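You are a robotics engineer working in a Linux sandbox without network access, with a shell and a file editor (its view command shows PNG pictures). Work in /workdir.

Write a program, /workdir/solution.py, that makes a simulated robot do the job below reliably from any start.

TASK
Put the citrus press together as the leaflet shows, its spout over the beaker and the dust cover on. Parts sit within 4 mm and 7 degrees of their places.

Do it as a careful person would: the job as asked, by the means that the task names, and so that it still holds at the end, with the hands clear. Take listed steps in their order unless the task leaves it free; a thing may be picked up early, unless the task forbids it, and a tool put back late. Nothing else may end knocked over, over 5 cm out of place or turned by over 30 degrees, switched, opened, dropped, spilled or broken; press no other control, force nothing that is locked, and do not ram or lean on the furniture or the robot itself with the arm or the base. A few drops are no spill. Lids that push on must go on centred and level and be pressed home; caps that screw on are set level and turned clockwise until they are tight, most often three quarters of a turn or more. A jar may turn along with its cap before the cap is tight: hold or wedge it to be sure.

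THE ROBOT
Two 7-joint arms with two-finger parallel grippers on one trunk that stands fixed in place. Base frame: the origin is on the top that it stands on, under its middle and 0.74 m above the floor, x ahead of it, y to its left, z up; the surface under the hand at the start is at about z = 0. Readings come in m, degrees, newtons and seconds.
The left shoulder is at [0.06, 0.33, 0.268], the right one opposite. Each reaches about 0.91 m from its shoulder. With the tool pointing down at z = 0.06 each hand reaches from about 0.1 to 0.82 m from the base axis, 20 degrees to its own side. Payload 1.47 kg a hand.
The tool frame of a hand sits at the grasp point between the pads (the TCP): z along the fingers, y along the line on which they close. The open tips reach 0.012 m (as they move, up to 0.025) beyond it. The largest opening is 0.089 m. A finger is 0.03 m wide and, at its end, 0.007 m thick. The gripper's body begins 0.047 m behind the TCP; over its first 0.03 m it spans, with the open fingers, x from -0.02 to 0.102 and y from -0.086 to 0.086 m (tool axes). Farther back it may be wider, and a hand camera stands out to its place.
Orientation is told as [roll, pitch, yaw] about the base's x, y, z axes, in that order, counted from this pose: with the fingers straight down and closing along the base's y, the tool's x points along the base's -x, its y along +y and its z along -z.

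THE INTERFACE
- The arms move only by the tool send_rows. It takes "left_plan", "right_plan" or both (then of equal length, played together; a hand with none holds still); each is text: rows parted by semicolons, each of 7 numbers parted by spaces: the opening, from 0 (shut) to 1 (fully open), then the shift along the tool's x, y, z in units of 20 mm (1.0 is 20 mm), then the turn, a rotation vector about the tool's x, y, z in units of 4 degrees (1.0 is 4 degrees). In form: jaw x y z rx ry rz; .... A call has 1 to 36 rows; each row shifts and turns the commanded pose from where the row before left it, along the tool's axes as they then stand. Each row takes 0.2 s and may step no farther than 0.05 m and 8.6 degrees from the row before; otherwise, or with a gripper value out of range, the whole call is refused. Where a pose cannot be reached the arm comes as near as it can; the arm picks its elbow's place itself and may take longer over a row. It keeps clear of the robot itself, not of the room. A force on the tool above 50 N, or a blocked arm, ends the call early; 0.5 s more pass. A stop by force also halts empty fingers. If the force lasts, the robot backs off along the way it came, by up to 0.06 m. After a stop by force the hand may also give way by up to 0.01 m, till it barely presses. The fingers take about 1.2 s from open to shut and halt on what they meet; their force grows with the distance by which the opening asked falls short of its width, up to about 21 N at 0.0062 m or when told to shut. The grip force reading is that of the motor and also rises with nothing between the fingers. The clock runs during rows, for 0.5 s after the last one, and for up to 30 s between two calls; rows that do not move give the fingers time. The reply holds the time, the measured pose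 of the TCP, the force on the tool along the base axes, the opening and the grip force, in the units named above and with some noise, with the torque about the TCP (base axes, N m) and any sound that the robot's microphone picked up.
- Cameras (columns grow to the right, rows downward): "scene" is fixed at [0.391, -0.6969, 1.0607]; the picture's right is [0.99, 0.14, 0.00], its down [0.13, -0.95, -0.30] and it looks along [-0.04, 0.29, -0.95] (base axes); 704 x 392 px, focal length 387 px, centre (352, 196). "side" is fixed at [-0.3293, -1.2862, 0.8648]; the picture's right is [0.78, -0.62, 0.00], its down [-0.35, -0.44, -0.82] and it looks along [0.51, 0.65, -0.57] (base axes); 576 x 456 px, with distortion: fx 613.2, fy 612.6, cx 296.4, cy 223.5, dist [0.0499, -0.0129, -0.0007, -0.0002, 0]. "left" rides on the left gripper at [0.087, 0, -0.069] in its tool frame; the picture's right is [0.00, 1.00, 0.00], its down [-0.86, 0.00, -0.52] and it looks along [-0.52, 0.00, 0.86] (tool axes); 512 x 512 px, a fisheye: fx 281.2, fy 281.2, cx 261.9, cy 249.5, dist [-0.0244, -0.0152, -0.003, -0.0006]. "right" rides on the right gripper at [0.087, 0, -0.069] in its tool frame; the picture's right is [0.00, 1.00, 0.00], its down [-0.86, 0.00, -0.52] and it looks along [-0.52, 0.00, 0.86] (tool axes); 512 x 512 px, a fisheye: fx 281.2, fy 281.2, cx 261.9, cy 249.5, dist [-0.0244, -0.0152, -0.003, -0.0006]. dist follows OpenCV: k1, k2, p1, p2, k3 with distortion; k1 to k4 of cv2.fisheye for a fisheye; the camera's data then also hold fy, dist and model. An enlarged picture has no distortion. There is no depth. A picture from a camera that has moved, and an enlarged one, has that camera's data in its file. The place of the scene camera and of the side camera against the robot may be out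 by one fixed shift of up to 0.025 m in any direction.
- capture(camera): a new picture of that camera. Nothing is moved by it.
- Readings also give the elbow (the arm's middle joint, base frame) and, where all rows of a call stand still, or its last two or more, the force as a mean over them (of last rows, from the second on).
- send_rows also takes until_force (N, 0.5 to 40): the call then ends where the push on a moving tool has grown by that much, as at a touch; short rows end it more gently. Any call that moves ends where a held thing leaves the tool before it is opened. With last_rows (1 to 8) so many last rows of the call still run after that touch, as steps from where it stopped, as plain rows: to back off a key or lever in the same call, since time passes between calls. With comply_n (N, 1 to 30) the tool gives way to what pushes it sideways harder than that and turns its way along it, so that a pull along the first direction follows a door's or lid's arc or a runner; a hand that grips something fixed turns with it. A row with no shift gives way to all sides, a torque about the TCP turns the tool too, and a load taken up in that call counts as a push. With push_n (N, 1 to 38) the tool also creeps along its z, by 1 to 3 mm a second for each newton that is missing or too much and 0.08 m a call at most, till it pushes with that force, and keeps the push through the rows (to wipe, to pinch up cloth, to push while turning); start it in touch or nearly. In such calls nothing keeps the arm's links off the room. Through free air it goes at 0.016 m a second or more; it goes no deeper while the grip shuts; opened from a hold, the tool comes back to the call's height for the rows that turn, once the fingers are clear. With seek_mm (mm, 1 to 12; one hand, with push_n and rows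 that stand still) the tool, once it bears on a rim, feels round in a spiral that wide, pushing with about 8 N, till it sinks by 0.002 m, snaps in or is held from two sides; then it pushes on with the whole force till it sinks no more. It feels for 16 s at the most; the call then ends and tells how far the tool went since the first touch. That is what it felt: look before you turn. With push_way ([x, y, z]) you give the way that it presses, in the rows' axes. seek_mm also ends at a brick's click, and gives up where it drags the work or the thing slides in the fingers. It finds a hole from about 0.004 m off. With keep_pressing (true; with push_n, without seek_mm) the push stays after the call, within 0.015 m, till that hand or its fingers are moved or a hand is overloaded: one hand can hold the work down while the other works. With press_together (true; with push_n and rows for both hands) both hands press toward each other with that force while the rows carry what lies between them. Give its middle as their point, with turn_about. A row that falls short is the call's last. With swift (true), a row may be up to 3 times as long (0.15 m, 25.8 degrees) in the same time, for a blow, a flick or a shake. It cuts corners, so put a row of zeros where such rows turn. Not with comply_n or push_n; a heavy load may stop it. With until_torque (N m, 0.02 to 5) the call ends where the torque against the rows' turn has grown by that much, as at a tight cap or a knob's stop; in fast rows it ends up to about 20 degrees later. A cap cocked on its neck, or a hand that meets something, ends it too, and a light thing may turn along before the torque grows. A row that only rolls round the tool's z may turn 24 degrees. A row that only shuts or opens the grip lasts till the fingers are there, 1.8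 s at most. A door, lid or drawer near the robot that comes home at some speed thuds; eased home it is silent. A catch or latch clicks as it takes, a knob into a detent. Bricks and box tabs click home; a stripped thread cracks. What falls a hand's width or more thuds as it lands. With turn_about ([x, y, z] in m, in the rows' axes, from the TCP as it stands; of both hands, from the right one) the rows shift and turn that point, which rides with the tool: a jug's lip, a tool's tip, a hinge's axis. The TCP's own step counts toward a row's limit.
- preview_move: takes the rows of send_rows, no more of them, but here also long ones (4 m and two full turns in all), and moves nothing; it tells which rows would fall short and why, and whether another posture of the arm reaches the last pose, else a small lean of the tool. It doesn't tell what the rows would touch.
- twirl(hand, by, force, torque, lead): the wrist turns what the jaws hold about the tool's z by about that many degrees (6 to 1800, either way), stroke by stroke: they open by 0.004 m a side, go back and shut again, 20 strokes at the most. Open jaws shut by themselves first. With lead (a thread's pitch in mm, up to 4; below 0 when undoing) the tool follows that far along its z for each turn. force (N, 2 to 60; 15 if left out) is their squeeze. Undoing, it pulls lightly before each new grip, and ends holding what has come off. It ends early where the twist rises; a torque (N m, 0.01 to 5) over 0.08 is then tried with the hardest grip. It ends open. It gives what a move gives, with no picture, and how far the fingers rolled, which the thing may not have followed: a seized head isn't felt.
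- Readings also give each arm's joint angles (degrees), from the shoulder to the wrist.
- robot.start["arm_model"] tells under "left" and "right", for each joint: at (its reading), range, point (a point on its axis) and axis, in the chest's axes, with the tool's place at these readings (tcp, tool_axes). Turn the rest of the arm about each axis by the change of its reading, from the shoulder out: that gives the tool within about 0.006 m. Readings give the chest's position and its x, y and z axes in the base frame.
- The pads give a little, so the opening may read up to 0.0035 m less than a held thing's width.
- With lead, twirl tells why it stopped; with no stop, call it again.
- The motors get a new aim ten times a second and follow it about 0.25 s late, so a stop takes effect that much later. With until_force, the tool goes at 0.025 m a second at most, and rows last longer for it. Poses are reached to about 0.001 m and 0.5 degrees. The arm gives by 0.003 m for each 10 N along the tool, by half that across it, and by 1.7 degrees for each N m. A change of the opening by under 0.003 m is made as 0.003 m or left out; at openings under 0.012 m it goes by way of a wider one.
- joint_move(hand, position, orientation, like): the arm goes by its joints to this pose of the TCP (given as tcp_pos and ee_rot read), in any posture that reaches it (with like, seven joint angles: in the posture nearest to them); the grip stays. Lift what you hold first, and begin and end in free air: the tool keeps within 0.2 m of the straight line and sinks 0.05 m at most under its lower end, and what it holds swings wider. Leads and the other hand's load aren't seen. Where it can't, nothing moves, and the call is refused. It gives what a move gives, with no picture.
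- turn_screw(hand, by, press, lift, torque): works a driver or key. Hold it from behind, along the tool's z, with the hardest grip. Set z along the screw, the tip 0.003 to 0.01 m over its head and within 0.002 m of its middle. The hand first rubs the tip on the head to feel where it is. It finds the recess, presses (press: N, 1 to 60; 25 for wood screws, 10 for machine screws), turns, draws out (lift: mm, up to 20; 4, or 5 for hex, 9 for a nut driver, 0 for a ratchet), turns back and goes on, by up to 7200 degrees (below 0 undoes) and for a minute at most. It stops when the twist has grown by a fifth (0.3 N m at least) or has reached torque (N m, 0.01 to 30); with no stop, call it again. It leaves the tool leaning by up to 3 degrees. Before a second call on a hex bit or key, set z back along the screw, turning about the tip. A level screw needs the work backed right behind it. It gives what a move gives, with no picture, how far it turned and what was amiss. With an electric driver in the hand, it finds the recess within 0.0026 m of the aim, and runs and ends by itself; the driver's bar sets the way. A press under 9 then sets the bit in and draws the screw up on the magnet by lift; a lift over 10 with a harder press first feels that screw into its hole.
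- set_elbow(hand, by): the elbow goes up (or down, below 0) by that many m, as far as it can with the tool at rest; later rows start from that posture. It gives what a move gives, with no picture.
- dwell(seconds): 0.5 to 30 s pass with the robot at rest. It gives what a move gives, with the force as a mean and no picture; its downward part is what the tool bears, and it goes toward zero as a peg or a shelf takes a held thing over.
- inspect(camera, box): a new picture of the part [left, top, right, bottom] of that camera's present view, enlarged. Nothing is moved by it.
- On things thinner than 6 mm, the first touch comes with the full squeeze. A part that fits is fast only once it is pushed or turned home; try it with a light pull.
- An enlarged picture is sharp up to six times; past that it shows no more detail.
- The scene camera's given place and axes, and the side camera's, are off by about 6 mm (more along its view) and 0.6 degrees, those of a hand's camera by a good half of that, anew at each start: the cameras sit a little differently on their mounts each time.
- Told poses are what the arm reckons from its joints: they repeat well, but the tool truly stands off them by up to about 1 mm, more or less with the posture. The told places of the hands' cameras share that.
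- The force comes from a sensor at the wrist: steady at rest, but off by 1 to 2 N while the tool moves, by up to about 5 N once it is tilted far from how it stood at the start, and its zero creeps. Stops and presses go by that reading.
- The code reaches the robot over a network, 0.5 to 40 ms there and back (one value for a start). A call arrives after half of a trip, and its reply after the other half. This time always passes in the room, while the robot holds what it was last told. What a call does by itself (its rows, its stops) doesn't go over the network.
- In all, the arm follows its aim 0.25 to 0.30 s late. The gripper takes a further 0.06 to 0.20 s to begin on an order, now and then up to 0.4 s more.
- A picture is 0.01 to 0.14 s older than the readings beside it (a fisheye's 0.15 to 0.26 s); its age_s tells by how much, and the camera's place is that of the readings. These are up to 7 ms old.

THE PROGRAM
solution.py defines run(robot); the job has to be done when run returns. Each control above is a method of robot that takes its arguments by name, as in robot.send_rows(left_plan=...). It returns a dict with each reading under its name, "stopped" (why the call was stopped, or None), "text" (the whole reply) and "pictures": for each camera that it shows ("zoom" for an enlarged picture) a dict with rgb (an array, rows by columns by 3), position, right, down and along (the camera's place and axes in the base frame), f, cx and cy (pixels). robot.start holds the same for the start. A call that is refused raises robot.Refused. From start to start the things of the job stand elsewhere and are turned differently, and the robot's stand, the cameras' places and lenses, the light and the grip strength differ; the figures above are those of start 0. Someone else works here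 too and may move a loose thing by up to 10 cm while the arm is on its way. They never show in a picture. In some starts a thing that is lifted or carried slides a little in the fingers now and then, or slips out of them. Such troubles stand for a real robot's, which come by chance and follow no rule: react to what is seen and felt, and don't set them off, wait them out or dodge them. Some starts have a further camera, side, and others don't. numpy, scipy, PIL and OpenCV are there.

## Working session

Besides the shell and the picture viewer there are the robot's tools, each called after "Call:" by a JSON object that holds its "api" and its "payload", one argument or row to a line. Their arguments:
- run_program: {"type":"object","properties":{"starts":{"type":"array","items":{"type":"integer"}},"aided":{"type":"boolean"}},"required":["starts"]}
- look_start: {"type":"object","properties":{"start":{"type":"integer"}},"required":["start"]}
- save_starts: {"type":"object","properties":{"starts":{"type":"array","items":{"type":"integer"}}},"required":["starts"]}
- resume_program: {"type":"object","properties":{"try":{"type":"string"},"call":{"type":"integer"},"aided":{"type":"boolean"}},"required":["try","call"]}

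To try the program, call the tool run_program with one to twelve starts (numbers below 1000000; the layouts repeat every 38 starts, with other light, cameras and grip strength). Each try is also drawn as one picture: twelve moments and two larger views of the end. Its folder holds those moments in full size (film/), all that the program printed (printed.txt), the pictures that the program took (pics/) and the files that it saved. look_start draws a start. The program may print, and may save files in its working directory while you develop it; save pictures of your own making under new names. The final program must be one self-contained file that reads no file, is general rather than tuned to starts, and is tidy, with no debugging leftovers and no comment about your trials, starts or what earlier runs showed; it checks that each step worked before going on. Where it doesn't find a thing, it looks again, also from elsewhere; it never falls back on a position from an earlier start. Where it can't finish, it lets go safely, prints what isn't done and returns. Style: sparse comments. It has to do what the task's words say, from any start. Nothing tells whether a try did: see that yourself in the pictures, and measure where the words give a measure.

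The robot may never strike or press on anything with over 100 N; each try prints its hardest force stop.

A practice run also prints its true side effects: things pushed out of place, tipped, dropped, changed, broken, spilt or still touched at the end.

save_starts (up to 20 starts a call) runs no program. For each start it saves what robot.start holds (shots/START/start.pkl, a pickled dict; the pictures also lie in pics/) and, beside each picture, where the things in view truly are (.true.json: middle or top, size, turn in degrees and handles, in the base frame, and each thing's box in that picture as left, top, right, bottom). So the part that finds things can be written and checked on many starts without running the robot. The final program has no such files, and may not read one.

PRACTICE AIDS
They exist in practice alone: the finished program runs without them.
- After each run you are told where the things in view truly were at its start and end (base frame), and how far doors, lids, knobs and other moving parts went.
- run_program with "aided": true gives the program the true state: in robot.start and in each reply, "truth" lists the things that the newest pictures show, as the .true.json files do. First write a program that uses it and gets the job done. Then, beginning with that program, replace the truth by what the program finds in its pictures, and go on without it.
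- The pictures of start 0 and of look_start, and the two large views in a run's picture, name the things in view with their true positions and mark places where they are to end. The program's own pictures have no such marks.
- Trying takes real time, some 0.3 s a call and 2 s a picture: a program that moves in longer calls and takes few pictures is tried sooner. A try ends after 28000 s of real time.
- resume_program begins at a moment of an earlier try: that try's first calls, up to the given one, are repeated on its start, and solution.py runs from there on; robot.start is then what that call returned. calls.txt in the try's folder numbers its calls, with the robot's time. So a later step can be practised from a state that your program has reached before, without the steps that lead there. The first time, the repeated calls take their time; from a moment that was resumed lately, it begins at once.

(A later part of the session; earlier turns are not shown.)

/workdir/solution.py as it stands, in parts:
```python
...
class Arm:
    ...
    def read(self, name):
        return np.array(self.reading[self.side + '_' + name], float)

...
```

View /workdir/runs/059_start323/film.png

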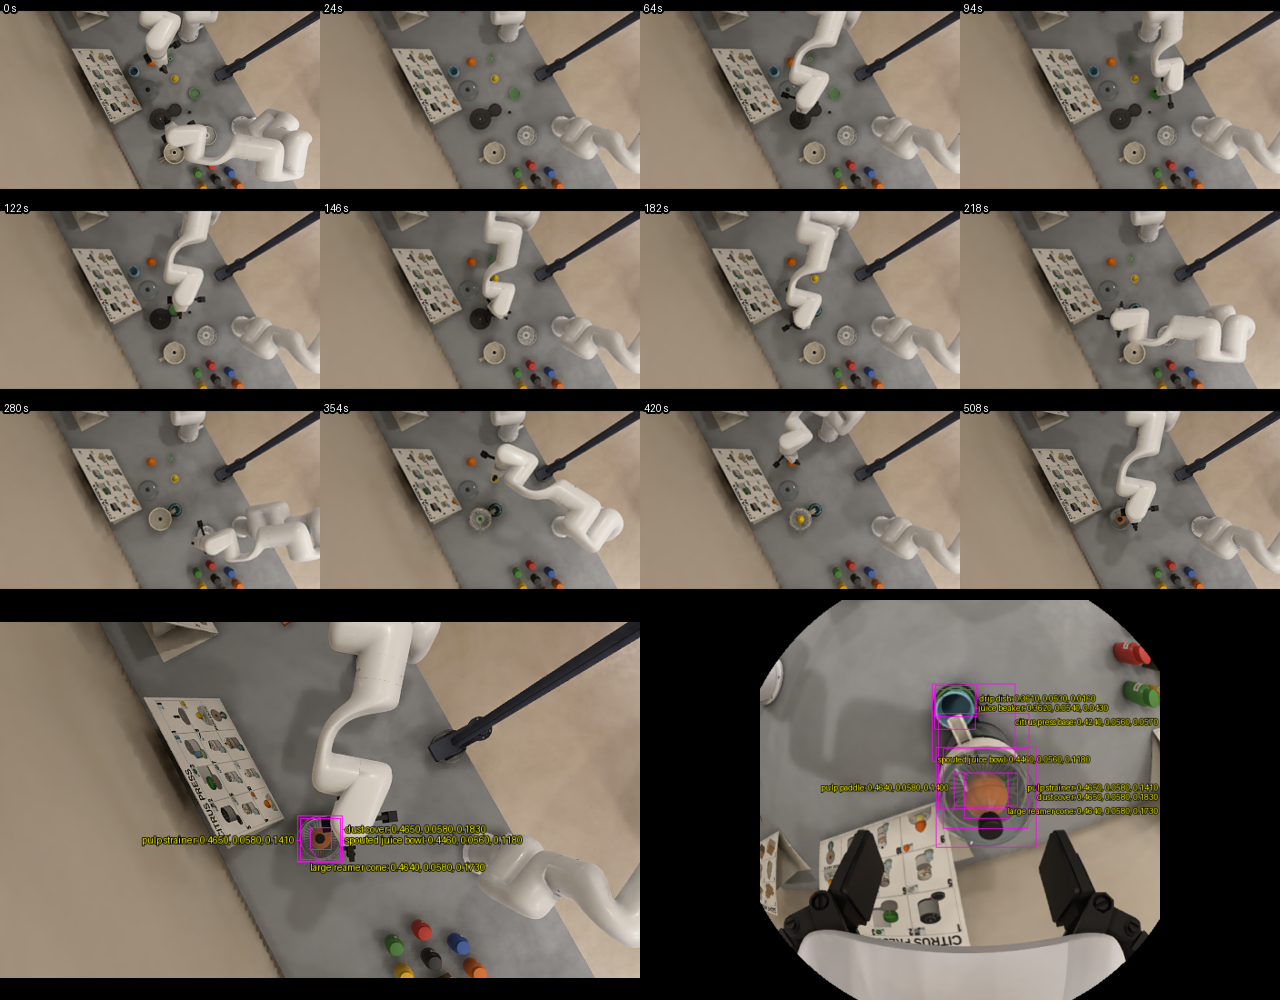

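```bash
cd /workdir && cmp solution.py tmp/final_v4.py && echo same && python3 -c "import ast;ast.parse(open('solution.py').read());print('parses')" && wc -l solution.py
```

```text
same
parses
1953 solution.py
```

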